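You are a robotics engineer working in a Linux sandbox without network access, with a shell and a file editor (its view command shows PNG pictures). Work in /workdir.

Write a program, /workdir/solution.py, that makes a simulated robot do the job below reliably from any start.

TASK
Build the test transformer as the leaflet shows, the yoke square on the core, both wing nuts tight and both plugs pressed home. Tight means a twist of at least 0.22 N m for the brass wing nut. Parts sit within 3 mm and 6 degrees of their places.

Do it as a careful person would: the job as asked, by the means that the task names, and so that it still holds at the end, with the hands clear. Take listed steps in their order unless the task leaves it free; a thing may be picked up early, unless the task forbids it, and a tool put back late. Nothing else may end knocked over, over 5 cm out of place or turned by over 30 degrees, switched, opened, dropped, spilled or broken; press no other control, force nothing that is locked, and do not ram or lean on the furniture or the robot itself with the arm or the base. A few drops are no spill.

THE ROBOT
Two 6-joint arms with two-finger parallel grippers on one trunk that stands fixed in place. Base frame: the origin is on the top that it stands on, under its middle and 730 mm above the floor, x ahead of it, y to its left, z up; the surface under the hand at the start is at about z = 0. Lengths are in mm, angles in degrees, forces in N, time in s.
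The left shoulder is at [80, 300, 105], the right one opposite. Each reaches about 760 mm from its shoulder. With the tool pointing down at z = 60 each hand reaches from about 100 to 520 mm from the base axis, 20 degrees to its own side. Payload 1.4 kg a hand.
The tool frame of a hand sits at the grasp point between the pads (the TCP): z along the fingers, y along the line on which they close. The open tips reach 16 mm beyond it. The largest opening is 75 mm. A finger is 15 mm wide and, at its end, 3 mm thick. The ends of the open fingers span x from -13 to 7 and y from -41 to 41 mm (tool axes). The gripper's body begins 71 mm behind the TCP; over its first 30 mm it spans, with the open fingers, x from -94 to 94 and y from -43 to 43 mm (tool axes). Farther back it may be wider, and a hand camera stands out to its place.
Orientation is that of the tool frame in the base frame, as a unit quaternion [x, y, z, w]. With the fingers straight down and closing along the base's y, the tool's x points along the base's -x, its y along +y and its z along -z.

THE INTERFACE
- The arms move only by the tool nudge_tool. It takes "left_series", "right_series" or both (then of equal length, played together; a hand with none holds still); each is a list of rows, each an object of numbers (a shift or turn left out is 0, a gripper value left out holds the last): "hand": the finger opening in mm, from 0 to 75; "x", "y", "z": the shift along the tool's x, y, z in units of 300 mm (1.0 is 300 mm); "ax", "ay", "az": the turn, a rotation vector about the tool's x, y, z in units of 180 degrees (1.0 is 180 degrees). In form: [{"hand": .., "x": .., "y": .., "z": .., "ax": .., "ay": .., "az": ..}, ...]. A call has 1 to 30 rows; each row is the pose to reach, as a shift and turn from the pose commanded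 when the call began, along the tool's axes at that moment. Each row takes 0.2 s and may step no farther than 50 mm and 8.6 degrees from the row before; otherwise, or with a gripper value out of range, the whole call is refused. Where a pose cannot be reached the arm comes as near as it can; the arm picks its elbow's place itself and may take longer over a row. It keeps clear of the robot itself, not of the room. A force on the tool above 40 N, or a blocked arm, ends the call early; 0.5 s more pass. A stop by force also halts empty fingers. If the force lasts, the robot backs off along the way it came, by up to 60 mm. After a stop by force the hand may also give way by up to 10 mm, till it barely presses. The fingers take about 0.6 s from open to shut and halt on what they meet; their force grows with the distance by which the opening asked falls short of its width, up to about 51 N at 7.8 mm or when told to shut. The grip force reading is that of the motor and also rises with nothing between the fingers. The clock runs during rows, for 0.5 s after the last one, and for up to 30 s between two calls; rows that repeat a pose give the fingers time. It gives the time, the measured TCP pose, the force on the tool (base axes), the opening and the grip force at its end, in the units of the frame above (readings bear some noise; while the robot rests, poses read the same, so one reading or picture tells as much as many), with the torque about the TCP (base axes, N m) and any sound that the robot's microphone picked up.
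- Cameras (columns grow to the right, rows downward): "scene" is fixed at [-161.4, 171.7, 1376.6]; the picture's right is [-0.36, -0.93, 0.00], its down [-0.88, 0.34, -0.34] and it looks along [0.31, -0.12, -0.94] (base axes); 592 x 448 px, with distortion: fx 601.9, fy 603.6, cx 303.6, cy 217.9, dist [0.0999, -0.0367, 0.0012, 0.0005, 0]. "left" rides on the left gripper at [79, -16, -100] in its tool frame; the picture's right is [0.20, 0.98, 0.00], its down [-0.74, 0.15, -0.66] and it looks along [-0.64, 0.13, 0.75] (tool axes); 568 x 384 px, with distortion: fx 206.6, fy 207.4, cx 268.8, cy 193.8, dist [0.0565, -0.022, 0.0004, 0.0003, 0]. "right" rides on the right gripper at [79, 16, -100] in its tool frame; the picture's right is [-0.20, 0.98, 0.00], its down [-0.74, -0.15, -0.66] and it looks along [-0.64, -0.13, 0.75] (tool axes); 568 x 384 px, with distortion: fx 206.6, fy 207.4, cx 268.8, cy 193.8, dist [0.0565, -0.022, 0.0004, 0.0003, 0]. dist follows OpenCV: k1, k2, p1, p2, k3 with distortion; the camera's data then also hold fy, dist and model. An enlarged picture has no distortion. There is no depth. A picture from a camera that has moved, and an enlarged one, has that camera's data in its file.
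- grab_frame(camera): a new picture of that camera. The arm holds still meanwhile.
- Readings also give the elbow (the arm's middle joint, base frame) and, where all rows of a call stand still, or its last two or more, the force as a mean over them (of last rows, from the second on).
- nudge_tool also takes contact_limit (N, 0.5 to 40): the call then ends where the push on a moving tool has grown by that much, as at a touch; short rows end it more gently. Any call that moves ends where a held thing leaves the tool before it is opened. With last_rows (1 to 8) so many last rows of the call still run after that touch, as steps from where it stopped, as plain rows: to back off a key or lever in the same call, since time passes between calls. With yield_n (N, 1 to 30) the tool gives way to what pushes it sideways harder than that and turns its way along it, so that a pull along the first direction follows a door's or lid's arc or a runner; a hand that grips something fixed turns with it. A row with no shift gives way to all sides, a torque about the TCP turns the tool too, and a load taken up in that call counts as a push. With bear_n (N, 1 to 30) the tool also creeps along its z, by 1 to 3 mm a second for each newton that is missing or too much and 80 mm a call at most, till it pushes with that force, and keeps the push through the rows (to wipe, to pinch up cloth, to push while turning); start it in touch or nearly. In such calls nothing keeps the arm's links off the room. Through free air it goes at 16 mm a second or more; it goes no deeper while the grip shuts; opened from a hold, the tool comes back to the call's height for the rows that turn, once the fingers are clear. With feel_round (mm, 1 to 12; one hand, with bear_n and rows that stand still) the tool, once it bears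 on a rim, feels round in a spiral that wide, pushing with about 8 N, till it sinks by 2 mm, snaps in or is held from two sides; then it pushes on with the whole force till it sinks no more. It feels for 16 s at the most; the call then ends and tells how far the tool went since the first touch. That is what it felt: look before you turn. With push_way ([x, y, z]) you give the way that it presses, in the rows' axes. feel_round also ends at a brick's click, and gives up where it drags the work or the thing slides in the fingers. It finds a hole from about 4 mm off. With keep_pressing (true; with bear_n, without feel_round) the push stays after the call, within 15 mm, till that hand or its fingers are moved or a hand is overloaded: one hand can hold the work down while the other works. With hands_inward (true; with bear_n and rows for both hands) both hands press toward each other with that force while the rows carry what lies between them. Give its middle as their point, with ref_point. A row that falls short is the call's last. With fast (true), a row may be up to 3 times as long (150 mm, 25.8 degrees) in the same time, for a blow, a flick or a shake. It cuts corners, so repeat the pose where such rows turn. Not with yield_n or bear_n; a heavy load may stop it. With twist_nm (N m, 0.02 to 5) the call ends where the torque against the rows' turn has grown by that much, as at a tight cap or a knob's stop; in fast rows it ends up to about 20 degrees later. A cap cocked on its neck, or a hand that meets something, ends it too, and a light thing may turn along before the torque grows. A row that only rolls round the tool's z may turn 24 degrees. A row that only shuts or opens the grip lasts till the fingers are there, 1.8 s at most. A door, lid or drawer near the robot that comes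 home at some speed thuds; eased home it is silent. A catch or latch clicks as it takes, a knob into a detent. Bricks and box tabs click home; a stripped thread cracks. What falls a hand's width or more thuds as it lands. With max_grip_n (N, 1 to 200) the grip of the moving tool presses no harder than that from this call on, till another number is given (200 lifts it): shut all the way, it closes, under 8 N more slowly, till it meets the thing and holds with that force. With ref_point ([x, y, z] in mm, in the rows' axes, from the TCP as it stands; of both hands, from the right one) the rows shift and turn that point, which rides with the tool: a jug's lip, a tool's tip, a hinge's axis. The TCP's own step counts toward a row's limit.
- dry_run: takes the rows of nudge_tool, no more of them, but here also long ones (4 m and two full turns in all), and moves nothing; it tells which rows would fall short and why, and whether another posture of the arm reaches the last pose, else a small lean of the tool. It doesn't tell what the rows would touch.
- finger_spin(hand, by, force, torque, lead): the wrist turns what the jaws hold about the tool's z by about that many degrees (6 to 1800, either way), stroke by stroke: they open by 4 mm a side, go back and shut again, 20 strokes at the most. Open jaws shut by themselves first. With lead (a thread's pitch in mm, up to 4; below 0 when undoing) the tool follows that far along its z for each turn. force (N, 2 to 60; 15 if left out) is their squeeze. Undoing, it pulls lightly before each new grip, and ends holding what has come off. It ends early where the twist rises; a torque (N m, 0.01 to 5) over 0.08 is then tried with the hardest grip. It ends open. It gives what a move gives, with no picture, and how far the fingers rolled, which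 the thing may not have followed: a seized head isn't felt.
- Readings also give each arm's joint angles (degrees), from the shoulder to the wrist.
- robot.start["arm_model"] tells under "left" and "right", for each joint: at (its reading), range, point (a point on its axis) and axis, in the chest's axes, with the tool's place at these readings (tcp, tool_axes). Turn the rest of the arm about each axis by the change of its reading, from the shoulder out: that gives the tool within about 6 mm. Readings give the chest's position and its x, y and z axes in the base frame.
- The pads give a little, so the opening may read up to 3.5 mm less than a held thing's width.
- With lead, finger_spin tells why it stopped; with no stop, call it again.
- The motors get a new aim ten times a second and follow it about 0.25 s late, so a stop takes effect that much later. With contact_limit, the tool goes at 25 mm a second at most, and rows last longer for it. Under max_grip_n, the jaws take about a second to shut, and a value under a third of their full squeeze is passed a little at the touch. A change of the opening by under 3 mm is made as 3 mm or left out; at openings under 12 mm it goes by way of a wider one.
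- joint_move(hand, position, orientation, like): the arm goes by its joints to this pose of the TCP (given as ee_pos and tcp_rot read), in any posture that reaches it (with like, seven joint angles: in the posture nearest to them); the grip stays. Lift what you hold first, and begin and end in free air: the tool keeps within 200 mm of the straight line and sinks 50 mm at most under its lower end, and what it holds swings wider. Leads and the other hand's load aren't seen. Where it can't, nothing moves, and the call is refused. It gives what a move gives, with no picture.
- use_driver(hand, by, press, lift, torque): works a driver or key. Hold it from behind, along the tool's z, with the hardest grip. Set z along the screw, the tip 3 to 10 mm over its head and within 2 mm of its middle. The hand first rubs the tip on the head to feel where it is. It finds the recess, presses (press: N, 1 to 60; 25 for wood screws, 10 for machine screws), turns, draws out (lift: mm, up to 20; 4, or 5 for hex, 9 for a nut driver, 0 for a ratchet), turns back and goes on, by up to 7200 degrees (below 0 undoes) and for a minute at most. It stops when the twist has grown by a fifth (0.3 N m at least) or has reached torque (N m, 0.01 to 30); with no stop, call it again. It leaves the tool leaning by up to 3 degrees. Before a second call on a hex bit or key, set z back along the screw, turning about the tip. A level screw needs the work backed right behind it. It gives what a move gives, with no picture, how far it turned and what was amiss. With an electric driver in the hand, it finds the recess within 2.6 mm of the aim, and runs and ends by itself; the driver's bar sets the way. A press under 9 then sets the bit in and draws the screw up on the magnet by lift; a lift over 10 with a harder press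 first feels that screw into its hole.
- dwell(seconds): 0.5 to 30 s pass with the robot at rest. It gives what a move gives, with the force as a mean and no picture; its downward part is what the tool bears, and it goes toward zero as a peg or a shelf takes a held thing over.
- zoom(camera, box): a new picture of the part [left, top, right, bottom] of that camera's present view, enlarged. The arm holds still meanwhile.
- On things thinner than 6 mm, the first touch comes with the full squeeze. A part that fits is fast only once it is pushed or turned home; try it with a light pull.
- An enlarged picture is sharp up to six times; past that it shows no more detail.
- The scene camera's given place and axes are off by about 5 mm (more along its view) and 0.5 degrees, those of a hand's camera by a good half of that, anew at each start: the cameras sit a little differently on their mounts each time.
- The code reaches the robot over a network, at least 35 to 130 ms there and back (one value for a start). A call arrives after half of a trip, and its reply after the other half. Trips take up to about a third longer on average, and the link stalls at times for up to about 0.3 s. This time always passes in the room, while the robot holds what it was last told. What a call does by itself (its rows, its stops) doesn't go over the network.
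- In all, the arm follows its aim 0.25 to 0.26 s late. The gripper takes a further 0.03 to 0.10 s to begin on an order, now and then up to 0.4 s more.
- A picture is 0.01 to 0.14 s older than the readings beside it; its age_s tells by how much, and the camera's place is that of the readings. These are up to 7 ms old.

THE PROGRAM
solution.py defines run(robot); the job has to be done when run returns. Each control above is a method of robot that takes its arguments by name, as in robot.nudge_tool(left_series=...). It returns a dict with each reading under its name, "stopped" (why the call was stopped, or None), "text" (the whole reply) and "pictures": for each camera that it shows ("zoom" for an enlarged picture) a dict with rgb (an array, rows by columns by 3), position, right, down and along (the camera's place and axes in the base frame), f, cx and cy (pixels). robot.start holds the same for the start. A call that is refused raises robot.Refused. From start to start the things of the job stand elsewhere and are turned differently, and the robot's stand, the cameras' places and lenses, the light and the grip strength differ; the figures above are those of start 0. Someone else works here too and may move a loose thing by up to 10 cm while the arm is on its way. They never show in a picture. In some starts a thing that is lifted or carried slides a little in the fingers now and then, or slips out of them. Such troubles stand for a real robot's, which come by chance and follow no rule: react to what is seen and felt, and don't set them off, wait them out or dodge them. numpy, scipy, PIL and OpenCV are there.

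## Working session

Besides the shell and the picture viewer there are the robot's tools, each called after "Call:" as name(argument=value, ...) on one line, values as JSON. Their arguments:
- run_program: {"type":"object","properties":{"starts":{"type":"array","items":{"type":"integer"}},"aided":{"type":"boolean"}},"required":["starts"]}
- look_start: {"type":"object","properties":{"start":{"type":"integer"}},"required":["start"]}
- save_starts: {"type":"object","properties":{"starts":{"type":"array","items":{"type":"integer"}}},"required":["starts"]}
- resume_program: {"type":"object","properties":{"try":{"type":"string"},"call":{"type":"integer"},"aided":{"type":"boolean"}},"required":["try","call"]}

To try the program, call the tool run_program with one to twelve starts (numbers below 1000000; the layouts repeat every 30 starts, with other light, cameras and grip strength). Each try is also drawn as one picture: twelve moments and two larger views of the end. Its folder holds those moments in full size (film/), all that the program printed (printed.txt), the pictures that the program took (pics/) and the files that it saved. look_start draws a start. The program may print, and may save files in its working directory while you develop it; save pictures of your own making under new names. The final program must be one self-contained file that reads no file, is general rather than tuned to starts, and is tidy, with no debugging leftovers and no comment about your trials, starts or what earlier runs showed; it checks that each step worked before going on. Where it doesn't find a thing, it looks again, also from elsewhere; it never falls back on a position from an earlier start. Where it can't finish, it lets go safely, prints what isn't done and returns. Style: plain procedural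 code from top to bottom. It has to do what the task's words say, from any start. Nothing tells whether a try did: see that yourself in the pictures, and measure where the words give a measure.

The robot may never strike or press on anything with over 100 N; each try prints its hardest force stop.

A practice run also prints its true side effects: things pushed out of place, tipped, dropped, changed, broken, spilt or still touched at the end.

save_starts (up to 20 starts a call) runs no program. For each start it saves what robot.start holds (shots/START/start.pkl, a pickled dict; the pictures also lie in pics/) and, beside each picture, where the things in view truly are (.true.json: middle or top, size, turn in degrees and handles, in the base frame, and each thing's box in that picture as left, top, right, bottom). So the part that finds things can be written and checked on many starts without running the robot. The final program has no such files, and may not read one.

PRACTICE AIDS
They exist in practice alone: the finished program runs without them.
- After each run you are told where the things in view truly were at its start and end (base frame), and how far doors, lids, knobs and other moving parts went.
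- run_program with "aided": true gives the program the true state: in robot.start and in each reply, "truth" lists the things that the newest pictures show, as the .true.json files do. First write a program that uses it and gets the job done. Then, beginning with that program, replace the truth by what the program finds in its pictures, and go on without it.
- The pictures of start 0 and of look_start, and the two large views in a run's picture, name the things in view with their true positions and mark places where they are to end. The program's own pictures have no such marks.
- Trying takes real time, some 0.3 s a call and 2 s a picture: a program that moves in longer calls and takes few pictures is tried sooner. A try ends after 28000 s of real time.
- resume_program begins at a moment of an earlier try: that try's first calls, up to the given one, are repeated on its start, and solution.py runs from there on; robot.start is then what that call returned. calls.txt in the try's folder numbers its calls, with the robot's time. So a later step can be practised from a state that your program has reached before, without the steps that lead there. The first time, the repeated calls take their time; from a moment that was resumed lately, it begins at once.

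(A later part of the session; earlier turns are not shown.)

Call:
run_program(starts=[1,3,4,7,10,11,12,13,15,16,18,22], aided=true)

```text
start 1: the program ran to its end; ended at 443 s after 187 calls; force stops 0; side effects: none; picture: runs/015_start1/film.png
truly, at the start (base frame, mm): fibre spacer middle [259.0, 191.0, 14.0], turned -54.0 degrees; red coil middle [381.0, 199.0, 35.0], turned -147.0 degrees; fibre spacer middle [270.0, -175.0, 14.0], turned -90.0 degrees; blue coil middle [371.0, -230.0, 35.0], turned 93.0 degrees; insulating plate middle [280.0, 335.0, 25.0], turned -90.0 degrees; iron yoke middle [380.0, 335.0, 23.0], turned -86.0 degrees; clamp bar middle [455.0, 270.0, 26.0], turned -90.0 degrees; brass wing nut middle [279.0, -284.0, 18.0], turned 114.0 degrees; brass wing nut middle [299.0, -340.0, 18.0], turned -102.0 degrees; bridging plug middle [411.0, -315.0, 17.0], turned -169.0 degrees; lamp plug middle [386.0, -443.0, 16.0], turned -72.0 degrees; black measuring lead middle [461.0, 472.0, 2.0]; yellow measuring lead middle [462.0, -472.0, 2.0]; transformer leaflet middle [645.0, 228.0, 133.0], turned -90.0 degrees; red measuring lead middle [461.0, 525.0, 2.0]; blue measuring lead middle [461.0, -525.0, 2.0]
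truly, at the end (base frame, mm): fibre spacer middle [345.0, 42.0, 58.0], turned -90.0 degrees; red coil middle [224.0, 177.0, 38.0], turned 162.0 degrees; fibre spacer middle [345.0, -42.0, 58.0], turned 0.0 degrees; blue coil middle [371.0, -230.0, 35.0], turned 93.0 degrees; insulating plate middle [280.0, 335.0, 25.0], turned -90.0 degrees; iron yoke middle [380.0, 335.0, 23.0], turned -86.0 degrees; clamp bar middle [455.0, 270.0, 26.0], turned -90.0 degrees; brass wing nut middle [278.0, -282.0, 17.0], turned 114.0 degrees; brass wing nut middle [299.0, -337.0, 17.0], turned -102.0 degrees; bridging plug middle [411.0, -314.0, 17.0], turned -169.0 degrees; lamp plug middle [386.0, -443.0, 16.0], turned -72.0 degrees; yellow measuring lead middle [462.0, -472.0, 2.0]; black measuring lead middle [461.0, 472.0, 2.0]; blue measuring lead middle [461.0, -525.0, 2.0]; red measuring lead middle [461.0, 525.0, 2.0]; yellow test plug middle [592.0, -458.0, 7.0], turned -90.0 degrees
  89  182.9 WENT WRONG pick red coil
 101  218.9 WENT WRONG pick red coil
 111  260.8 WENT WRONG pick red coil
 128  327.6 WENT WRONG pick red coil
 187 Not done: red coil, blue coil, plate, yoke, bar, left nut, right 
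 187 SNAP end t 443.1

start 3: the program ran to its end; ended at 807 s after 450 calls; force stops 0; side effects: none; picture: runs/015_start3/film.png
truly, at the start (base frame, mm): fibre spacer middle [210.0, 119.0, 14.0], turned 158.0 degrees; red coil middle [327.0, 168.0, 35.0], turned -136.0 degrees; fibre spacer middle [220.0, -225.0, 14.0], turned -90.0 degrees; blue coil middle [360.0, -239.0, 35.0], turned -4.0 degrees; insulating plate middle [230.0, 285.0, 25.0], turned -90.0 degrees; iron yoke middle [330.0, 285.0, 23.0], turned -86.0 degrees; clamp bar middle [405.0, 220.0, 26.0], turned -90.0 degrees; brass wing nut middle [220.0, -390.0, 20.0], turned -60.0 degrees; bridging plug middle [220.0, -292.0, 17.0], turned 121.0 degrees; lamp plug middle [329.0, -496.0, 15.0], turned -104.0 degrees; black measuring lead middle [411.0, 422.0, 2.0]; red measuring lead middle [411.0, 475.0, 2.0]; transformer leaflet middle [595.0, 178.0, 133.0], turned -90.0 degrees; washing basket middle [593.0, -190.0, 60.0], turned -90.0 degrees; blue antistatic t-shirt middle [585.0, -167.0, 49.0], its own corners (two of the hem, then the upper outer ends) [[493.0, -176.0, 10.0], [595.0, -148.0, 7.0], [504.0, -296.0, 17.0], [517.0, -108.0, 6.0]], the middle of its top edge [693.0, -199.0, 10.0], 12% lying open; red test plug middle [542.0, 461.0, 7.0], turned -90.0 degrees
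truly, at the end (base frame, mm): fibre spacer middle [295.0, -8.0, 58.0], turned 90.0 degrees; red coil middle [287.0, -8.0, 87.0], turned -90.0 degrees; fibre spacer middle [295.0, -92.0, 58.0], turned -90.0 degrees; blue coil middle [287.0, -92.0, 87.0], turned -90.0 degrees; insulating plate middle [295.0, -50.0, 115.0], turned -90.0 degrees; iron yoke middle [293.0, -51.0, 133.0], turned 90.0 degrees; clamp bar middle [295.0, -51.0, 150.0], turned -90.0 degrees; brass wing nut middle [295.0, 40.0, 164.0], turned 124.0 degrees; brass wing nut middle [295.0, -140.0, 164.0], turned -81.0 degrees; bridging plug middle [259.0, -8.0, 118.0], turned 90.0 degrees; lamp plug middle [260.0, -92.0, 122.0], turned 90.0 degrees; black measuring lead middle [411.0, 422.0, 2.0]; red measuring lead middle [411.0, 475.0, 2.0]; yellow measuring lead middle [412.0, -521.0, 2.0]; blue measuring lead middle [411.0, -575.0, 2.0]; yellow test plug middle [542.0, -508.0, 7.0], turned -90.0 degrees
 395  731.0 WENT WRONG pick lamp plug
 450 The transformer is built.
 450 SNAP end t 807.0

start 4: the program ran to its end; ended at 1134 s after 609 calls; force stops 1, the hardest at 40 N; side effects: none; picture: runs/015_start4/film.png
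truly, at the start (base frame, mm): fibre spacer middle [266.0, 191.0, 14.0], turned 8.0 degrees; red coil middle [378.0, 217.0, 35.0], turned -141.0 degrees; fibre spacer middle [291.0, -291.0, 14.0], turned -7.0 degrees; blue coil middle [287.0, -179.0, 35.0], turned 114.0 degrees; insulating plate middle [280.0, 335.0, 25.0], turned -90.0 degrees; iron yoke middle [380.0, 335.0, 23.0], turned -86.0 degrees; clamp bar middle [455.0, 270.0, 26.0], turned -90.0 degrees; brass wing nut middle [428.0, -201.0, 18.0], turned 83.0 degrees; brass wing nut middle [429.0, -302.0, 18.0], turned -90.0 degrees; bridging plug middle [369.0, -231.0, 17.0], turned 93.0 degrees; lamp plug middle [448.0, -95.0, 17.0], turned 62.0 degrees; black measuring lead middle [461.0, 472.0, 2.0]; yellow measuring lead middle [462.0, -472.0, 2.0]; transformer leaflet middle [645.0, 228.0, 133.0], turned -90.0 degrees; red measuring lead middle [461.0, 525.0, 2.0]; blue measuring lead middle [461.0, -525.0, 2.0]
truly, at the end (base frame, mm): fibre spacer middle [345.0, 42.0, 58.0], turned -90.0 degrees; red coil middle [338.0, 42.0, 87.0], turned -90.0 degrees; fibre spacer middle [346.0, -42.0, 58.0], turned 180.0 degrees; blue coil middle [338.0, -42.0, 87.0], turned -90.0 degrees; insulating plate middle [345.0, 0.0, 115.0], turned -90.0 degrees; iron yoke middle [342.0, 0.0, 133.0], turned 90.0 degrees; clamp bar middle [344.0, 0.0, 150.0], turned -90.0 degrees; brass wing nut middle [345.0, 90.0, 164.0], turned 127.0 degrees; brass wing nut middle [345.0, -90.0, 164.0], turned 100.0 degrees; bridging plug middle [310.0, 43.0, 118.0], turned 90.0 degrees; lamp plug middle [310.0, -42.0, 121.0], turned 90.0 degrees; black measuring lead middle [461.0, 472.0, 2.0]; yellow measuring lead middle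 [462.0, -472.0, 2.0]; red measuring lead middle [461.0, 525.0, 2.0]; blue measuring lead middle [461.0, -525.0, 2.0]; black test plug middle [592.0, 458.0, 7.0], turned -90.0 degrees
  67  126.1 WENT WRONG pick right spacer
 319  607.1 WENT WRONG pick right nut
 327  623.1 WENT WRONG place right nut
 486  917.6 PUSH lamp plug [-19.93 -74.38   0.  ]
 496  942.3 PUSH lamp plug [ -8.28 -30.91   0.  ]
 507  969.6 PUSH lamp plug [-22.63 -22.63   0.  ]
 517  988.9 PUSH lamp plug [-22.63 -22.63   0.  ]
 527 1008.5 PUSH lamp plug [-22.63 -22.63   0.  ]
 609 The transformer is built.
 609 SNAP end t 1134.5

start 7: the program ran to its end; ended at 920 s after 498 calls; force stops 0; side effects: none; picture: runs/015_start7/film.png
truly, at the start (base frame, mm): fibre spacer middle [220.0, 275.0, 14.0], turned -90.0 degrees; red coil middle [328.0, 317.0, 35.0], turned 1.0 degrees; fibre spacer middle [220.0, -75.0, 14.0], turned -90.0 degrees; blue coil middle [360.0, -79.0, 35.0], turned 93.0 degrees; insulating plate middle [230.0, 435.0, 25.0], turned -90.0 degrees; iron yoke middle [330.0, 435.0, 23.0], turned -86.0 degrees; clamp bar middle [405.0, 370.0, 26.0], turned -90.0 degrees; brass wing nut middle [229.0, -152.0, 18.0], turned -142.0 degrees; brass wing nut middle [246.0, -238.0, 18.0], turned 153.0 degrees; bridging plug middle [340.0, -187.0, 31.0], turned -77.0 degrees; lamp plug middle [365.0, -298.0, 17.0], turned -90.0 degrees; yellow measuring lead middle [412.0, -372.0, 2.0]; blue measuring lead middle [411.0, -425.0, 2.0]; transformer leaflet middle [595.0, 328.0, 133.0], turned -90.0 degrees; yellow test plug middle [542.0, -358.0, 7.0], turned -90.0 degrees; yellow test plug middle [542.0, -386.0, 7.0], turned -90.0 degrees
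truly, at the end (base frame, mm): fibre spacer middle [295.0, 142.0, 58.0], turned -90.0 degrees; red coil middle [287.0, 142.0, 87.0], turned -90.0 degrees; fibre spacer middle [296.0, 58.0, 58.0], turned -90.0 degrees; blue coil middle [288.0, 58.0, 87.0], turned -90.0 degrees; insulating plate middle [295.0, 100.0, 115.0], turned 90.0 degrees; iron yoke middle [293.0, 99.0, 133.0], turned 90.0 degrees; clamp bar middle [295.0, 99.0, 150.0], turned 90.0 degrees; brass wing nut middle [295.0, 190.0, 164.0], turned -144.0 degrees; brass wing nut middle [295.0, 10.0, 164.0], turned 96.0 degrees; bridging plug middle [259.0, 142.0, 117.0], turned -90.0 degrees; lamp plug middle [260.0, 58.0, 122.0], turned 90.0 degrees; blue measuring lead middle [411.0, -425.0, 2.0]; yellow measuring lead middle [412.0, -372.0, 2.0]; black measuring lead middle [411.0, 572.0, 2.0]; red measuring lead middle [411.0, 625.0, 2.0]; blue test plug middle [542.0, -439.0, 7.0], turned -90.0 degrees
 133  258.4 ASTRAY left [-0.25 -0.71  2.43 -1.33  0.2  -0.16]
 393  762.5 WENT WRONG pick bridging plug
 498 The transformer is built.
 498 SNAP end t 920.2

start 10: the program ran to its end; ended at 1273 s after 310 calls; force stops 0; side effects: none; picture: runs/015_start10/film.png
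truly, at the start (base frame, mm): fibre spacer middle [262.0, 267.0, 14.0], turned -179.0 degrees; red coil middle [357.0, 280.0, 35.0], turned -86.0 degrees; fibre spacer middle [270.0, -75.0, 14.0], turned -90.0 degrees; blue coil middle [357.0, -92.0, 35.0], turned -110.0 degrees; insulating plate middle [280.0, 435.0, 25.0], turned -90.0 degrees; iron yoke middle [380.0, 435.0, 23.0], turned -86.0 degrees; clamp bar middle [455.0, 370.0, 26.0], turned -90.0 degrees; brass wing nut middle [268.0, -240.0, 18.0], turned 140.0 degrees; brass wing nut middle [328.0, -162.0, 18.0], turned -20.0 degrees; bridging plug middle [329.0, -215.0, 17.0], turned -133.0 degrees; lamp plug middle [467.0, -160.0, 17.0], turned 123.0 degrees; yellow measuring lead middle [462.0, -372.0, 2.0]; blue measuring lead middle [461.0, -425.0, 2.0]; transformer stand middle [345.0, 100.0, 89.0], turned -90.0 degrees; yellow test plug middle [592.0, -358.0, 7.0], turned -90.0 degrees; transformer kit board middle [365.0, 100.0, 13.0], turned -90.0 degrees
truly, at the end (base frame, mm): fibre spacer middle [345.0, 142.0, 58.0], turned 90.0 degrees; red coil middle [357.0, 280.0, 35.0], turned -86.0 degrees; fibre spacer middle [239.0, -42.0, 14.0], turned -86.0 degrees; blue coil middle [357.0, -92.0, 35.0], turned -110.0 degrees; insulating plate middle [280.0, 435.0, 25.0], turned -90.0 degrees; iron yoke middle [380.0, 435.0, 23.0], turned -86.0 degrees; clamp bar middle [455.0, 370.0, 26.0], turned -90.0 degrees; brass wing nut middle [266.0, -239.0, 17.0], turned 140.0 degrees; brass wing nut middle [326.0, -161.0, 17.0], turned -20.0 degrees; bridging plug middle [329.0, -215.0, 17.0], turned -133.0 degrees; lamp plug middle [467.0, -160.0, 17.0], turned 123.0 degrees; blue measuring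 lead middle [461.0, -425.0, 2.0]; yellow measuring lead middle [462.0, -372.0, 2.0]; black measuring lead middle [461.0, 572.0, 2.0]; red measuring lead middle [461.0, 625.0, 2.0]; transformer stand middle [345.0, 100.0, 89.0], turned -90.0 degrees
 233  928.0 PUSH right spacer [-8.28 30.91  0.  ]
 243  974.9 PUSH right spacer [ -0. -32.   0.]
 253 1020.9 PUSH right spacer [ 0. 32.  0.]
 263 1067.1 PUSH right spacer [ -0. -32.   0.]
 273 1117.1 PUSH right spacer [-8.28 30.91  0.  ]
 283 1162.7 PUSH right spacer [ 0. 32.  0.]
 293 1209.8 PUSH right spacer [ -0. -32.   0.]
 304 1262.0 PUSH right spacer [ 0. 32.  0.]
 310 Not done: right spacer, red coil, blue coil, plate, yoke, bar, le
 310 SNAP end t 1273.3

start 11: the program ran to its end; ended at 997 s after 521 calls; force stops 0; side effects: none; picture: runs/015_start11/film.png
truly, at the start (base frame, mm): fibre spacer middle [220.0, 75.0, 14.0], turned -90.0 degrees; red coil middle [321.0, 86.0, 35.0], turned -144.0 degrees; fibre spacer middle [220.0, -275.0, 14.0], turned -90.0 degrees; blue coil middle [371.0, -281.0, 35.0], turned 40.0 degrees; insulating plate middle [230.0, 235.0, 25.0], turned -90.0 degrees; iron yoke middle [330.0, 235.0, 23.0], turned -86.0 degrees; clamp bar middle [405.0, 170.0, 26.0], turned -90.0 degrees; brass wing nut middle [283.0, -227.0, 18.0], turned 178.0 degrees; brass wing nut middle [267.0, -441.0, 18.0], turned -25.0 degrees; lamp plug middle [318.0, -512.0, 17.0], turned -86.0 degrees; black measuring lead middle [411.0, 372.0, 2.0]; red measuring lead middle [411.0, 425.0, 2.0]; black test plug middle [542.0, 358.0, 7.0], turned -90.0 degrees; black test plug middle [542.0, 386.0, 7.0], turned -90.0 degrees; blue antistatic t-shirt middle [585.0, -217.0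, 49.0], its own corners (two of the hem, then the upper outer ends) [[493.0, -226.0, 10.0], [595.0, -198.0, 7.0], [504.0, -346.0, 17.0], [517.0, -158.0, 6.0]], the middle of its top edge [693.0, -249.0, 10.0], 12% lying open; washing basket middle [593.0, -240.0, 60.0], turned -90.0 degrees
truly, at the end (base frame, mm): fibre spacer middle [295.0, -58.0, 58.0], turned -90.0 degrees; red coil middle [287.0, -58.0, 87.0], turned -90.0 degrees; fibre spacer middle [295.0, -142.0, 58.0], turned -89.0 degrees; blue coil middle [287.0, -142.0, 87.0], turned -90.0 degrees; insulating plate middle [295.0, -100.0, 115.0], turned -90.0 degrees; iron yoke middle [291.0, -101.0, 133.0], turned -90.0 degrees; clamp bar middle [295.0, -100.0, 150.0], turned -90.0 degrees; brass wing nut middle [295.0, -190.0, 164.0], turned 127.0 degrees; brass wing nut middle [295.0, -10.0, 164.0], turned 124.0 degrees; bridging plug middle [259.0, -58.0, 117.0], turned 90.0 degrees; lamp plug middle [259.0, -143.0, 122.0], turned 90.0 degrees; red measuring lead middle [411.0, 425.0, 2.0]; black measuring lead middle [411.0, 372.0, 2.0]; yellow measuring lead middle [412.0, -572.0, 2.0]; blue measuring lead middle [411.0, -625.0, 2.0]; red test plug middle [542.0, 439.0, 7.0], turned -90.0 degrees
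 232  437.1 WENT WRONG place left nut
 325  637.5 PUSH right nut [-66.68 -38.5    0.  ]
 466  916.7 PUSH lamp plug [-77.   0.   0.]
 521 The transformer is built.
 521 SNAP end t 997.0

start 12: the program ran to its end; ended at 872 s after 485 calls; force stops 0; side effects: none; picture: runs/015_start12/film.png
truly, at the start (base frame, mm): fibre spacer middle [258.0, 99.0, 14.0], turned -169.0 degrees; red coil middle [380.0, 124.0, 35.0], turned -65.0 degrees; fibre spacer middle [277.0, -313.0, 14.0], turned -113.0 degrees; blue coil middle [391.0, -323.0, 35.0], turned -92.0 degrees; insulating plate middle [280.0, 235.0, 25.0], turned -90.0 degrees; iron yoke middle [380.0, 235.0, 23.0], turned -86.0 degrees; clamp bar middle [455.0, 170.0, 26.0], turned -90.0 degrees; brass wing nut middle [429.0, -437.0, 18.0], turned -47.0 degrees; brass wing nut middle [270.0, -440.0, 20.0], turned -60.0 degrees; bridging plug middle [323.0, -380.0, 17.0], turned -66.0 degrees; lamp plug middle [423.0, -556.0, 12.0], turned -41.0 degrees; black measuring lead middle [461.0, 372.0, 2.0]; red measuring lead middle [461.0, 425.0, 2.0]; transformer stand middle [345.0, -100.0, 89.0], turned -90.0 degrees; black test plug middle [592.0, 358.0, 7.0], turned -90.0 degrees; transformer kit board middle [365.0, -100.0, 13.0], turned -90.0 degrees
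truly, at the end (base frame, mm): fibre spacer middle [346.0, -58.0, 58.0], turned 90.0 degrees; red coil middle [338.0, -58.0, 87.0], turned -90.0 degrees; fibre spacer middle [345.0, -142.0, 58.0], turned 0.0 degrees; blue coil middle [337.0, -142.0, 87.0], turned -90.0 degrees; insulating plate middle [345.0, -100.0, 115.0], turned -90.0 degrees; iron yoke middle [345.0, -100.0, 133.0], turned -90.0 degrees; clamp bar middle [344.0, -101.0, 150.0], turned -90.0 degrees; brass wing nut middle [345.0, -10.0, 164.0], turned 98.0 degrees; brass wing nut middle [345.0, -190.0, 164.0], turned -112.0 degrees; bridging plug middle [310.0, -58.0, 118.0], turned 90.0 degrees; lamp plug middle [309.0, -142.0, 121.0], turned 90.0 degrees; red measuring lead middle [461.0, 425.0, 2.0]; black measuring lead middle [461.0, 372.0, 2.0]; yellow measuring lead middle [462.0, -570.0, 2.0]; blue measuring lead middle [461.0, -625.0, 2.0]; red test plug middle [592.0, 439.0, 7.0], turned -90.0 degrees
 401  734.0 WENT WRONG pick lamp plug
 404  743.6 PUSH lamp plug [ 0. 77.  0.]
 485 The transformer is built.
 485 SNAP end t 871.8

start 13: the program ran to its end; ended at 1118 s after 609 calls; force stops 0; side effects: none; picture: runs/015_start13/film.png
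truly, at the start (base frame, mm): fibre spacer middle [291.0, 240.0, 14.0], turned -180.0 degrees; red coil middle [328.0, 149.0, 35.0], turned -91.0 degrees; fibre spacer middle [249.0, -190.0, 14.0], turned -54.0 degrees; blue coil middle [346.0, -211.0, 35.0], turned -31.0 degrees; insulating plate middle [230.0, 335.0, 25.0], turned -90.0 degrees; iron yoke middle [308.0, 337.0, 23.0], turned 121.0 degrees; clamp bar middle [405.0, 270.0, 26.0], turned -90.0 degrees; brass wing nut middle [209.0, -67.0, 18.0], turned -85.0 degrees; brass wing nut middle [362.0, -336.0, 18.0], turned -161.0 degrees; bridging plug middle [233.0, -327.0, 17.0], turned 3.0 degrees; lamp plug middle [416.0, -351.0, 17.0], turned 123.0 degrees; transformer leaflet middle [595.0, 228.0, 133.0], turned -90.0 degrees; black measuring lead middle [411.0, 472.0, 2.0]; yellow measuring lead middle [412.0, -472.0, 2.0]; yellow test plug middle [542.0, -458.0, 7.0], turned -90.0 degrees; red measuring lead middle [411.0, 525.0, 2.0]
truly, at the end (base frame, mm): fibre spacer middle [295.0, 42.0, 58.0], turned 180.0 degrees; red coil middle [288.0, 42.0, 87.0], turned -90.0 degrees; fibre spacer middle [295.0, -42.0, 58.0], turned 90.0 degrees; blue coil middle [287.0, -42.0, 87.0], turned -90.0 degrees; insulating plate middle [295.0, 0.0, 115.0], turned 90.0 degrees; iron yoke middle [293.0, 0.0, 133.0], turned 90.0 degrees; clamp bar middle [295.0, -1.0, 150.0], turned 90.0 degrees; brass wing nut middle [295.0, -90.0, 164.0], turned -79.0 degrees; brass wing nut middle [295.0, 90.0, 164.0], turned 124.0 degrees; bridging plug middle [260.0, 42.0, 118.0], turned 90.0 degrees; lamp plug middle [259.0, -42.0, 121.0], turned 90.0 degrees; black measuring lead middle [411.0, 472.0, 2.0]; yellow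 measuring lead middle [412.0, -472.0, 2.0]; red measuring lead middle [411.0, 525.0, 2.0]; blue measuring lead middle [411.0, -525.0, 2.0]; black test plug middle [542.0, 458.0, 7.0], turned -90.0 degrees
 275  443.9 WENT WRONG place bar
 286  466.1 FOLLOW STAND 0.8865979381443299 [-1.24 -0.52  0.    0.    
 310  510.7 WENT WRONG pick left nut
 312  518.1 WENT WRONG pick left nut
 395  702.0 PUSH right nut [-19.93 -74.38   0.  ]
 609 The transformer is built.
 609 SNAP end t 1118.1

start 15: the program ran to its end; ended at 1504 s after 710 calls; force stops 0; side effects: core lamp is still touched; picture: runs/015_start15/film.png
truly, at the start (base frame, mm): fibre spacer middle [221.0, 261.0, 14.0], turned -134.0 degrees; red coil middle [346.0, 271.0, 35.0], turned 9.0 degrees; fibre spacer middle [211.0, -159.0, 14.0], turned 74.0 degrees; blue coil middle [377.0, -161.0, 35.0], turned 16.0 degrees; insulating plate middle [230.0, 385.0, 25.0], turned -90.0 degrees; iron yoke middle [330.0, 385.0, 23.0], turned -86.0 degrees; clamp bar middle [405.0, 320.0, 26.0], turned -90.0 degrees; brass wing nut middle [236.0, -293.0, 18.0], turned 64.0 degrees; brass wing nut middle [365.0, -257.0, 18.0], turned -42.0 degrees; bridging plug middle [361.0, -75.0, 17.0], turned 4.0 degrees; lamp plug middle [328.0, -372.0, 17.0], turned 25.0 degrees; yellow measuring lead middle [412.0, -422.0, 2.0]; transformer leaflet middle [595.0, 278.0, 133.0], turned -90.0 degrees; blue measuring lead middle [411.0, -475.0, 2.0]; blue test plug middle [542.0, -461.0, 7.0], turned -90.0 degrees; black measuring lead middle [411.0, 522.0, 2.0]
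truly, at the end (base frame, mm): red coil middle [288.0, 92.0, 87.0], turned -90.0 degrees; blue coil middle [287.0, 7.0, 87.0], turned -90.0 degrees; insulating plate middle [295.0, 50.0, 115.0], turned 89.0 degrees; iron yoke middle [292.0, 50.0, 133.0], turned 90.0 degrees; clamp bar middle [294.0, 49.0, 150.0], turned 90.0 degrees; brass wing nut middle [295.0, 140.0, 164.0], turned -140.0 degrees; brass wing nut middle [295.0, -40.0, 164.0], turned 97.0 degrees; bridging plug middle [260.0, 92.0, 118.0], turned 90.0 degrees; lamp plug middle [259.0, 8.0, 149.0], turned 90.0 degrees; transformer stand middle [295.0, 50.0, 89.0], turned -90.0 degrees; transformer kit board middle [315.0, 50.0, 13.0], turned -90.0 degrees; yellow measuring lead middle [412.0, -422.0, 2.0]; blue measuring lead middle [411.0, -475.0, 2.0]; blue antistatic t-shirt middle [585.0, -67.0, 49.0], its own corners (two of the hem, then the upper outer ends) [[493.0, -76.0, 10.0], [595.0, -48.0, 7.0], [504.0, -196.0, 17.0], [517.0, -8.0, 6.0]], the middle of its top edge [693.0, -99.0, 10.0], 12% lying open; washing basket middle [593.0, -90.0, 60.0], turned -90.0 degrees; yellow test plug middle [542.0, -436.0, 7.0], turned -90.0 degrees
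 332  757.7 FOLLOW STAND 0.8742331288343558 [0.05 0.42 0.   0.   0.   
 357  809.1 WENT WRONG place bar
 368  831.9 FOLLOW STAND 0.7956403269754768 [-0.99 -1.01  0.    0.    
 397  883.0 WENT WRONG pick left nut
 415  922.0 ASTRAY left [ 0.43  1.84 -3.33  2.46  0.44  0.32]
 418  924.0 WENT WRONG pick left nut
 429  949.1 WENT WRONG place left nut
 518 1143.3 PUSH right nut [27.71 16.    0.  ]
 710 CAPPED
 710 SNAP end t 1503.1

start 16: the program ran to its end; ended at 1179 s after 577 calls; force stops 0; side effects: core link is still touched; picture: runs/015_start16/film.png
truly, at the start (base frame, mm): fibre spacer middle [270.0, 225.0, 14.0], turned -90.0 degrees; red coil middle [380.0, 207.0, 35.0], turned 106.0 degrees; fibre spacer middle [257.0, -152.0, 14.0], turned -41.0 degrees; blue coil middle [489.0, -325.0, 35.0], turned 121.0 degrees; insulating plate middle [280.0, 385.0, 25.0], turned -90.0 degrees; iron yoke middle [376.0, 350.0, 23.0], turned 134.0 degrees; clamp bar middle [455.0, 320.0, 26.0], turned -90.0 degrees; brass wing nut middle [283.0, -296.0, 18.0], turned -20.0 degrees; brass wing nut middle [347.0, -211.0, 18.0], turned 37.0 degrees; bridging plug middle [326.0, -281.0, 17.0], turned 158.0 degrees; lamp plug middle [492.0, -88.0, 17.0], turned 63.0 degrees; yellow measuring lead middle [462.0, -422.0, 2.0]; blue measuring lead middle [461.0, -475.0, 2.0]; transformer leaflet middle [645.0, 278.0, 133.0], turned -90.0 degrees; yellow test plug middle [592.0, -408.0, 7.0], turned -90.0 degrees; black measuring lead middle [461.0, 522.0, 2.0]
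truly, at the end (base frame, mm): red coil middle [337.0, 92.0, 87.0], turned -90.0 degrees; blue coil middle [337.0, 8.0, 87.0], turned -91.0 degrees; insulating plate middle [345.0, 51.0, 115.0], turned 90.0 degrees; iron yoke middle [344.0, 50.0, 133.0], turned 90.0 degrees; clamp bar middle [344.0, 51.0, 150.0], turned 90.0 degrees; brass wing nut middle [345.0, -40.0, 164.0], turned -83.0 degrees; brass wing nut middle [345.0, 140.0, 164.0], turned 38.0 degrees; bridging plug middle [270.0, -438.0, 253.0], turned -126.0 degrees; lamp plug middle [492.0, -88.0, 17.0], turned 63.0 degrees; yellow measuring lead middle [462.0, -422.0, 2.0]; blue measuring lead middle [461.0, -475.0, 2.0]; black measuring lead middle [461.0, 522.0, 2.0]; red measuring lead middle [461.0, 575.0, 2.0]; yellow test plug middle [592.0, -436.0, 7.0], turned -90.0 degrees; yellow test plug middle [592.0, -408.0, 7.0], turned -90.0 degrees; blue test plug middle [592.0, -461.0, 7.0], turned -90.0 degrees
 358  727.5 WENT WRONG pick right nut
 361  735.9 PUSH right nut [32.  0.  0.]
 371  755.2 PUSH right nut [-32.   0.   0.]
 461  985.0 PUSH bridging plug [-45.03  26.     0.  ]
 559 1153.2 WENT WRONG place bridging plug
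 567 1165.0 FOLLOW STAND 0.8485714285714285 [ 1.58 -1.12  0.    0.    
 567 GAVE UP bridging plug
 570 GAVE UP lamp plug
 577 The transformer is built.
 577 SNAP end t 1178.6

start 18: the program ran to its end; ended at 1154 s after 611 calls; force stops 2, the hardest at 41 N; side effects: none; picture: runs/015_start18/film.png
truly, at the start (base frame, mm): fibre spacer middle [220.0, 125.0, 14.0], turned -90.0 degrees; red coil middle [293.0, 134.0, 35.0], turned 7.0 degrees; blue coil middle [335.0, -261.0, 35.0], turned -157.0 degrees; insulating plate middle [230.0, 285.0, 25.0], turned -90.0 degrees; iron yoke middle [330.0, 285.0, 23.0], turned -86.0 degrees; clamp bar middle [405.0, 220.0, 26.0], turned -90.0 degrees; brass wing nut middle [220.0, -281.0, 18.0], turned 83.0 degrees; brass wing nut middle [236.0, -377.0, 18.0], turned -93.0 degrees; bridging plug middle [352.0, -335.0, 17.0], turned 179.0 degrees; lamp plug middle [432.0, -328.0, 17.0], turned -61.0 degrees; black measuring lead middle [411.0, 422.0, 2.0]; red measuring lead middle [411.0, 475.0, 2.0]; transformer leaflet middle [595.0, 178.0, 133.0], turned -90.0 degrees; black test plug middle [542.0, 436.0, 7.0], turned -90.0 degrees; washing basket middle [593.0, -190.0, 60.0], turned -90.0 degrees; blue antistatic t-shirt middle [585.0, -167.0, 49.0], its own corners (two of the hem, then the upper outer ends) [[493.0, -176.0, 10.0], [595.0, -148.0, 7.0], [504.0, -296.0, 17.0], [517.0, -108.0, 6.0]], the middle of its top edge [693.0, -199.0, 10.0], 12% lying open
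truly, at the end (base frame, mm): fibre spacer middle [295.0, -8.0, 58.0], turned -180.0 degrees; red coil middle [287.0, -8.0, 87.0], turned -90.0 degrees; fibre spacer middle [295.0, -92.0, 58.0], turned -180.0 degrees; blue coil middle [287.0, -91.0, 87.0], turned -90.0 degrees; insulating plate middle [295.0, -50.0, 115.0], turned -90.0 degrees; iron yoke middle [294.0, -51.0, 133.0], turned -90.0 degrees; clamp bar middle [294.0, -50.0, 150.0], turned -90.0 degrees; brass wing nut middle [295.0, 40.0, 164.0], turned 94.0 degrees; bridging plug middle [259.0, -8.0, 118.0], turned 90.0 degrees; lamp plug middle [259.0, -91.0, 122.0], turned 90.0 degrees; black measuring lead middle [411.0, 422.0, 2.0]; red measuring lead middle [411.0, 475.0, 2.0]; yellow measuring lead middle [412.0, -522.0, 2.0]; blue measuring lead middle [411.0, -575.0, 2.0]; black test plug middle [542.0, 436.0, 7.0], turned -90.0 degrees; red test plug middle [542.0, 461.0, 7.0], turned -90.0 degrees
 308  615.7 PUSH right nut [30.91  8.28  0.  ]
 318  635.4 PUSH right nut [30.91  8.28  0.  ]
 329  660.9 PUSH right nut [27.71 16.    0.  ]
 339  680.3 PUSH right nut [22.63 22.63  0.  ]
 350  708.1 PUSH right nut [22.63 22.63  0.  ]
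 361  734.0 PUSH right nut [27.71 16.    0.  ]
 372  759.3 PUSH right nut [27.71 16.    0.  ]
 455  942.5 PUSH bridging plug [19.93 74.38  0.  ]
 611 The transformer is built.
 611 SNAP end t 1153.8

start 22: the program ran to its end; ended at 402 s after 184 calls; force stops 0; side effects: core red is still touched; picture: runs/015_start22/film.png
truly, at the start (base frame, mm): fibre spacer middle [270.0, 75.0, 14.0], turned -90.0 degrees; red coil middle [358.0, 92.0, 35.0], turned -65.0 degrees; fibre spacer middle [258.0, -301.0, 14.0], turned 93.0 degrees; blue coil middle [357.0, -292.0, 35.0], turned -110.0 degrees; insulating plate middle [280.0, 235.0, 25.0], turned -90.0 degrees; iron yoke middle [380.0, 235.0, 23.0], turned -86.0 degrees; clamp bar middle [455.0, 170.0, 26.0], turned -90.0 degrees; brass wing nut middle [270.0, -370.0, 20.0], turned -120.0 degrees; brass wing nut middle [314.0, -386.0, 18.0], turned 66.0 degrees; bridging plug middle [405.0, -411.0, 17.0], turned -170.0 degrees; lamp plug middle [427.0, -461.0, 17.0], turned -64.0 degrees; black measuring lead middle [461.0, 372.0, 2.0]; red measuring lead middle [461.0, 425.0, 2.0]; transformer stand middle [345.0, -100.0, 89.0], turned -90.0 degrees; transformer kit board middle [365.0, -100.0, 13.0], turned -90.0 degrees; black test plug middle [592.0, 358.0, 7.0], turned -90.0 degrees
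truly, at the end (base frame, mm): fibre spacer middle [346.0, -57.0, 58.0], turned 180.0 degrees; red coil middle [248.0, 418.0, 232.0], turned 36.0 degrees; fibre spacer middle [345.0, -141.0, 58.0], turned 89.0 degrees; blue coil middle [358.0, -292.0, 35.0], turned -110.0 degrees; insulating plate middle [280.0, 235.0, 25.0], turned -90.0 degrees; iron yoke middle [380.0, 235.0, 23.0], turned -86.0 degrees; clamp bar middle [455.0, 170.0, 26.0], turned -90.0 degrees; brass wing nut middle [270.0, -370.0, 20.0], turned -120.0 degrees; brass wing nut middle [315.0, -383.0, 17.0], turned 66.0 degrees; bridging plug middle [405.0, -412.0, 17.0], turned -170.0 degrees; lamp plug middle [427.0, -461.0, 17.0], turned -64.0 degrees; red measuring lead middle [461.0, 425.0, 2.0]; black measuring lead middle [461.0, 372.0, 2.0]; yellow measuring lead middle [462.0, -572.0, 2.0]; blue measuring lead middle [461.0, -625.0, 2.0]; red test plug middle [592.0, 439.0, 7.0], turned -90.0 degrees
 111  243.4 WENT WRONG pick red coil
 112  249.0 ASTRAY left [ 0.1  -0.62 -0.53  0.03  2.25 -0.11]
 146  343.5 ASTRAY left [-0.09 -0.41 -0.37  0.42 -2.9  -0.05]
 150  349.5 ASTRAY left [  0.47   0.4    0.13 -10.4   -1.82  -3.89]
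 153  355.7 ASTRAY left [-0.35 -0.31 -0.17  0.13 -2.64 -0.39]
 157  361.1 ASTRAY left [ 0.09 -0.29 -0.66 -0.44 -2.42  0.22]
 161  367.8 ASTRAY left [ 0.21 -0.24 -0.18 -0.72 -2.31  0.21]
 167  376.1 ASTRAY left [-0.12 -0.41 -0.12  0.48 -2.29 -0.1 ]
 184 Not done: red coil, blue coil, plate, yoke, bar, left nut, right 
 184 SNAP end t 401.8
```

```bash
cd /workdir && cat src/00_head.py src/15_parts.py src/50_move.py src/60_look.py
```

```text
"""Builds the test transformer of the leaflet with two arms and their hand cameras.

Every part is a small solid model whose edges are fitted to enlarged pictures. The
fits also calibrate the arms, whose readings are off by degrees, and guide each part
onto its place. Lengths are in mm, angles in degrees, poses are 4 x 4 matrices.
"""
from contextlib import suppress
from functools import lru_cache

import cv2
import numpy as np
from scipy.spatial import ConvexHull
from scipy.spatial.transform import Rotation

cv2.setNumThreads(1)
EYE = np.eye(4)
SIDES = ("left", "right")
S = {}  # all that is known at present: readings, commands, calibration, parts


# ---------------------------------------------------------------- poses

def shift(x=0.0, y=0.0, z=0.0):
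    pose = np.eye(4)
    pose[:3, 3] = x, y, z
    return pose


def turn(axis, degrees):
    i, j = {"x": (1, 2), "y": (2, 0), "z": (0, 1)}[axis]
    pose = np.eye(4)
    pose[i, i] = pose[j, j] = np.cos(np.radians(degrees))
    pose[j, i] = np.sin(np.radians(degrees))
    pose[i, j] = -pose[j, i]
    return pose


def inv(pose):
    back = np.eye(4)
    back[:3, :3] = pose[:3, :3].T
    back[:3, 3] = -pose[:3, :3].T @ pose[:3, 3]
    return back


def apply(pose, points):
    return np.asarray(points, float) @ pose[:3, :3].T + pose[:3, 3]


def from_six(six):
    """The pose of a shift and a rotation vector."""
    pose = shift(*six[:3])
    pose[:3, :3] = cv2.Rodrigues(np.radians(np.asarray(six[3:], float)))[0]
    return pose


def to_six(pose):
    return np.r_[pose[:3, 3], np.degrees(Rotation.from_matrix(pose[:3, :3]).as_rotvec())]


def carry(pose):
    """The matrix that takes a small shift and turn from a pose's own frame into the outer one."""
    x, y, z = np.radians(pose[:3, 3])
    matrix = np.kron(np.eye(2), pose[:3, :3])
    matrix[:3, 3:] = np.array([[0, -z, y], [z, 0, -x], [-y, x, 0]]) @ pose[:3, :3]
    return matrix


def spread(*deviations):
    return np.diag(np.square(deviations, dtype=float))


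def between(a, b, share):
    return a @ from_six(share * to_six(inv(a) @ b))


def apart(a, b):
    """How far two poses are from each other: (mm, degrees)."""
    six = to_six(inv(a) @ b)
    return norm(six[:3]), norm(six[3:])


def miss_of(pose, place):
    """The shift and the turn, along the base's axes, that take a place to a pose."""
    return np.r_[(pose - place)[:3, 3], to_six(pose @ inv(place))[3:]]


def moved(pose, six):
    """A pose shifted, and turned about its own origin, along the base's axes."""
    return shift(*pose[:3, 3]) @ from_six(six) @ shift(*-pose[:3, 3]) @ pose


def norm(v):
    return np.linalg.norm(v, axis=-1)


def unit(v):
    return v / np.maximum(norm(v), 1e-9)[..., None]


def wrap(degrees, period=360.0):
    return (degrees + period / 2) % period - period / 2


def bearing(v):
    return np.degrees(np.arctan2(v[1], v[0]))


# ---------------------------------------------------------------- the parts and how they may lie

MAT, FOOT = 10.0, 28.4  # the heights of the board's mat and of the stand's foot
ROUND, HALF, QUARTER = range(0, 360, 15), range(0, 180, 12), range(0, 90, 15)
ON_SIDE = [turn("y", 90), turn("x", 90), turn("x", -90), turn("x", 180)]


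def resting(shape, attitude=EYE, raised=0.0):
    """The pose in which a model lies on the mat in this attitude."""
    return shift(0, 0, MAT + raised - apply(attitude, shape["edges"][:, :3])[:, 2].min()) @ attitude


def rests(kind):
    """How a part may lie, the usual ways first: (pose, the turns about the vertical that differ)."""
    shape = SHAPES[kind]
    if kind in ("plate", "bar"):
        return [(resting(shape, raised=12), HALF), (resting(shape), HALF)]
    if kind.endswith("coil"):
        return [(resting(shape, attitude), ROUND) for attitude in (EYE, *ON_SIDE)]
    if kind.endswith("plug"):
        odd = [(resting(shape, turn("x", 90)), ROUND)] + [(resting(shape, turn("x", 180)), HALF)] * (kind == "bridging plug")
        return [(resting(shape, turn("y", 90)), ROUND), (resting(shape, raised=1), HALF), *odd]
    if kind == "nut":  # upright, on the hub and one wing, or on the hub's rim and both wings
        lying = [turn("y", 90) @ turn("z", 19.5), turn("y", 90) @ turn("z", -19.5), turn("y", 124)]
        return [(resting(shape), HALF)] + [(resting(shape, attitude), ROUND) for attitude in lying]
    return [(resting(shape), QUARTER if kind == "spacer" else HALF)]


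# ---------------------------------------------------------------- moving
# The joints are springs with friction. So each aim leads the angles that are wanted: by
# what friction holds back, by the sag under the load, and by the force to be exerted.

STIFFNESS = np.array([80, 80, 80, 10, 10, 10])  # N m per radian
FRICTION = np.array([0.15, 0.26, 0.25, 0.22, 0.2, 0.18])  # degrees
PARKED = {"left": np.array([35, -15, -5, 80, 0, 0.0]), "right": np.array([-35, -15, -5, 80, 0, 0.0])}
WEIGHTS = {"red coil": 3.0, "blue coil": 3.0, "yoke": 5.5, "bar": 0.8, "plate": 0.2}  # N


def note_readings(reply):
    S["time"], S["snapped"] = reply["time"], "heard: snap" in reply["text"]
    for side in SIDES:
        pose = shift(*reply[side + "_ee_pos"])
        pose[:3, :3] = Rotation.from_quat(reply[side + "_tcp_rot"]).as_matrix()
        S[side].update(joints=solve(SHOULDER[side], pose), reading=pose, angles=reply[side + "_joint angles"],
                       width=reply[side + "_grip_width"], force=np.array(reply[side + "_ft_force"]),
                       twist=reply[side + "_moment"][2])


def compliance(side, joints, point):
    """The matrix that takes a force (N) at a point, and a torque (N m), to the joints' give."""
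    frames = true_chain(side, joints)
    axes = np.array([frame[:3, "xyz".index(axis)] for frame, (_, axis) in zip(frames, LINKS)])
    levers = (point - np.array([frame[:3, 3] for frame in frames[:6]])) / 1000
    return np.degrees(np.c_[np.cross(axes, levers), axes] / STIFFNESS[:, None])


def aim_for(side, joints, load=(0, 0, 0, 0, 0, 0), point=(0, 0, 14)):
    """The aim that keeps these angles while a point of the tool's frame exerts a force and a torque."""
    arm, tool = S[side], tool_at(side, joints)
    aim = joints + arm["droop"] + compliance(side, joints, apply(tool, point)) @ load
    if arm["holds"] in WEIGHTS:
        middle = apply(tool @ arm["grip"], S["parts"][arm["holds"]]["shape"]["corners"].mean(0))
        aim += compliance(side, joints, middle)[:, 2] * WEIGHTS[arm["holds"]]
    return aim


def settle(side):
    """Commands the pose that the arm has: rows count from the last command, and a stop leaves that unknown."""
    arm = S[side]
    aim = np.clip(aim_for(side, arm["joints"]), LOWEST, HIGHEST)
    pose = chain(SHOULDER[side], aim)[6]
    with suppress(S["robot"].Refused):
        note_readings(S["robot"].joint_move(hand=side, position=pose[:3, 3].tolist(), like=list(arm["angles"]),
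                                            orientation=Rotation.from_matrix(pose[:3, :3]).as_quat().tolist()))
        arm.update(aim=aim, adrift=False)
    note("SETTLE", side, not arm["adrift"], aim - arm["joints"])


def send(side, aims, opening=None, fast=False):
    """Plays joint aims as rows, with one opening or one for each. Tells why the robot stopped early, if it did."""
    arm, steps, aims = S[side], [], np.clip(aims, LOWEST - 1.5, HIGHEST + 1.5)
    for before, aim, hand in zip([arm["aim"], *aims], aims, np.broadcast_to(opening, len(aims))):
        count = 1 + int(strides(before, aim, 47, 25 if fast else 8.2))
        steps += [(step, hand) for step in np.linspace(before, aim, count + 1)[1:]]
    for first in range(0, len(steps), 30):
        back, rows = inv(chain(EYE, arm["aim"])[6]), []
        for aim, hand in steps[first:first + 30]:
            six = to_six(back @ chain(EYE, aim)[6]) / (300, 300, 300, 180, 180, 180)
            rows.append(dict(zip(("x", "y", "z", "ax", "ay", "az"), six.tolist())))
            if hand is not None:
                rows[-1]["hand"] = arm["opening"] = float(hand)
        reply = S["robot"].nudge_tool(**{side + "_series": rows}, **({"fast": True} if fast else {}))
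        note_readings(reply)
        arm["aim"] = aim
        if reply["stopped"] or "out of reach" in reply["text"]:
            note("STOPPED " + (reply["stopped"] or "out of reach"))
            arm.update(aim=arm["joints"], adrift=True)
            return reply["stopped"] or "out of reach"
    return None


def play(side, path, opening=None, loads=None, point=(0, 0, 14), fast=False):
    """Leads the arm through these joint angles, with a load to exert at each if there is any."""
    arm, rubbing, aims = S[side], np.zeros(6), []
    if leeway(side, np.array(path)).min() < min(leeway(side, arm["joints"]), 0) - 0.5:
        return "out of reach"
    if arm["adrift"]:
        settle(side)
    for k, (before, joints) in enumerate(zip([arm["joints"], *path], path)):
        rubbing = np.clip(rubbing + (joints - before) / 0.08, -1, 1)
        aims.append(aim_for(side, joints, np.zeros(6) if loads is None else loads[k], point) + FRICTION * rubbing)
    return send(side, aims, opening, fast)


def rows_along(way, millimetres=44.0, degrees=7.8):
    """Joint angles along a way, in steps no longer than that, which begin and end gently."""
    path, legs = [], list(zip(way, way[1:]))
    for k, (a, b) in enumerate(legs):
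        length = strides(a, b, millimetres, degrees)
        head, tail = [0.5] * (k == 0), [0.5, 0.15] * (k == len(legs) - 1)
        steps = np.array(head + [1.0] * max(int(np.ceil(length - sum(head + tail))), not head + tail) + tail)
        path += [a + (b - a) * share for share in np.cumsum(steps) / steps.sum()]
    return path


def hinders(side, joints):
    """Whether an arm is near where the other one would be at these joint angles."""
    other = other_side(side)
    return gaps(moving_balls(other), tool_at(other, joints)[None], arm_obstacles(side), 70)[0] < 60


def travel(side, goal, opening=None):
    """Takes the arm round all that is known to the goal's joint angles. Tells whether it got there."""
    arm, other = S[side], other_side(side)
    if leeway(side, goal) < 0:
        return False
    if parked(other) and hinders(other, goal):
        travel(other, PARKED[other] * (2.7, 1, 1, 1, 1, 1))
    way = find_way(side, goal, opening, 12) or find_way(side, goal, opening, 6)
    if way is None or play(side, rows_along([arm["joints"], *way], 32.0 if arm["holds"] else 44.0) + [goal], opening):
        return False
    if np.abs(goal - arm["joints"]).max() > 2.2:
        note("ASTRAY", side, goal - arm["joints"])
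        arm["adrift"] = True
        return not play(side, rows_along([arm["joints"], goal])) and np.abs(goal - arm["joints"]).max() < 4
    arm["droop"] = arm["droop"] + 0.1 * np.clip(goal - arm["joints"], -0.6, 0.6)
    return True


def parked(side):
    return np.abs(S[side]["joints"] - PARKED[side]).max() < 3


def park(side):
    return parked(side) or travel(side, PARKED[side])


def line(side, start, goal, step):
    """Joint angles that take the tool straight from one pose to another, and gently to rest."""
    distance, angle = apart(start, goal)
    count = int(max(distance / step, angle / 3.5)) + 1
    shares = [*(np.arange(1, count) / count), 1 - 0.25 / count, 1]
    return list(joints_for(side, np.array([between(start, goal, share) for share in shares])))


def glide(side, goal, step=10.0, opening=None):
    return play(side, line(side, tool_at(side), goal, step), opening)


def downward(newtons):
    return np.array([0, 0, -newtons, 0, 0, 0.0])


def open_to(side, opening, rows=3):
    return send(side, [S[side]["aim"]] * rows, opening)


# ---------------------------------------------------------------- taking pictures

def camera_pose(shot):
    pose = shift(*shot["position"])
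    pose[:3, :3] = Rotation.from_matrix(np.array([shot["right"], shot["down"], shot["along"]]).T).as_matrix()
    return pose


def box_around(lens, points):
    """The part of a camera's view that shows these points of its frame."""
    size = np.array(lens["rgb"].shape[1::-1])
    flat = points[:, :2] / np.maximum(points[:, 2:], 10)
    flat *= 1 + lens["dist"][0] * np.minimum(norm(flat), 1)[:, None] ** 2 * 0.7
    pixels = np.clip(flat * lens["f"] + (lens["cx"], lens["cy"]), 0, size)
    half = size / 2 * np.clip((np.ptp(pixels, axis=0) / size).max(), 1 / 6, 1)
    middle = np.clip((pixels.min(0) + pixels.max(0)) / 2, half, size - half)
    return np.round(np.r_[middle - half, middle + half]).astype(int).tolist()


def enlarge(side, points):
    """An enlarged picture of a hand's camera that shows these points of its frame."""
    shot = S["robot"].zoom(camera=side, box=box_around(S[side]["lens"], points))["pictures"]["zoom"]
    S[side]["joints"] = solve(SHOULDER[side], camera_pose(shot) @ inv(S[side]["read mount"]))
    other = tool_at(other_side(side))
    return dict(prepare(shot, S[side]["mat"]), side=side, joints=S[side]["joints"], width=S[side]["width"],
                other=other if norm((other - tool_at(side))[:3, 3]) < 450 else None)


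def around(centre, radius):
    """Points round a place, for framing it."""
    return centre + radius * np.vstack([np.eye(3), -np.eye(3)])


def camera_of(picture):
    return camera_at(picture["side"], picture["joints"])


def screens_for(picture, without=()):
    """What may hide things in a hand camera's picture, in its frame."""
    side, back = picture["side"], inv(camera_of(picture))
    screens = [(part["shape"], back @ part["pose"], 0.3) for name, part in S["parts"].items()
               if part["pose"] is not None and name not in without]
    hands = [(S[side], inv(S[side]["mount"]), picture["width"], 1.5)]
    if picture["other"] is not None:
        hands.append((S[other_side(side)], back @ picture["other"], S[other_side(side)]["width"], 3.0))
    for arm, tool, width, growth in hands:
        screens.append((hand_model(round(width)), tool, growth))
        if arm["holds"] and arm["holds"] not in without:
            screens.append((S["parts"][arm["holds"]]["shape"], tool @ arm["grip"], 0.7))
    return screens


def viewpoints(side, target, distances, way=(0, 0, -1)):
    """Joint angles from which the camera has the target clear of the fingers, best first.

    Best is to look along the given way from the first distance, with little travel.
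    """
    arm = S[side]
    heading = bearing(target - SHOULDER[side][:3, 3])
    turns = np.array([pointing(heading + h, t) for h in range(-120, 121, 20) for t in range(-30, 61, 6)])
    poses, costs = [], []
    for rank, distance in enumerate(distances):
        for above in (16, 23, 30):
            sight = turn("x", above)[:3, 2] * distance
            tools = turns.copy()
            tools[:, :3, 3] = target - turns[:, :3, :3] @ apply(arm["mount"], sight)
            slant = np.degrees(np.arccos(np.clip(turns[:, :3, :3] @ arm["mount"][:3, :3] @ unit(sight) @ way, -1, 1)))
            poses.append(tools)
            costs.append(np.maximum(slant, 12) + 8 * rank)
    joints = joints_for(side, np.vstack(poses))
    costs = np.concatenate(costs) + 0.15 * np.abs(joints - arm["joints"]).max(1)
    balls, things = moving_balls(side), obstacles(side)
    usable = np.flatnonzero(leeway(side, joints) > 1)
    for k in usable[np.argsort(costs[usable])]:
        tool = tool_at(side, joints[k])
        if apply(tool, balls[:, :3])[:, 2].min() > S["headroom"] and arm_gap(side, joints[k], balls, things) > 18:
            yield joints[k]


def go_and_see(side, target, distances, way=(0, 0, -1)):
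    """Brings the camera to where it sees the target well."""
    for _, joints in zip(range(4), viewpoints(side, np.asarray(target, float), distances, way)):
        if travel(side, joints):
            return True
    return False
```

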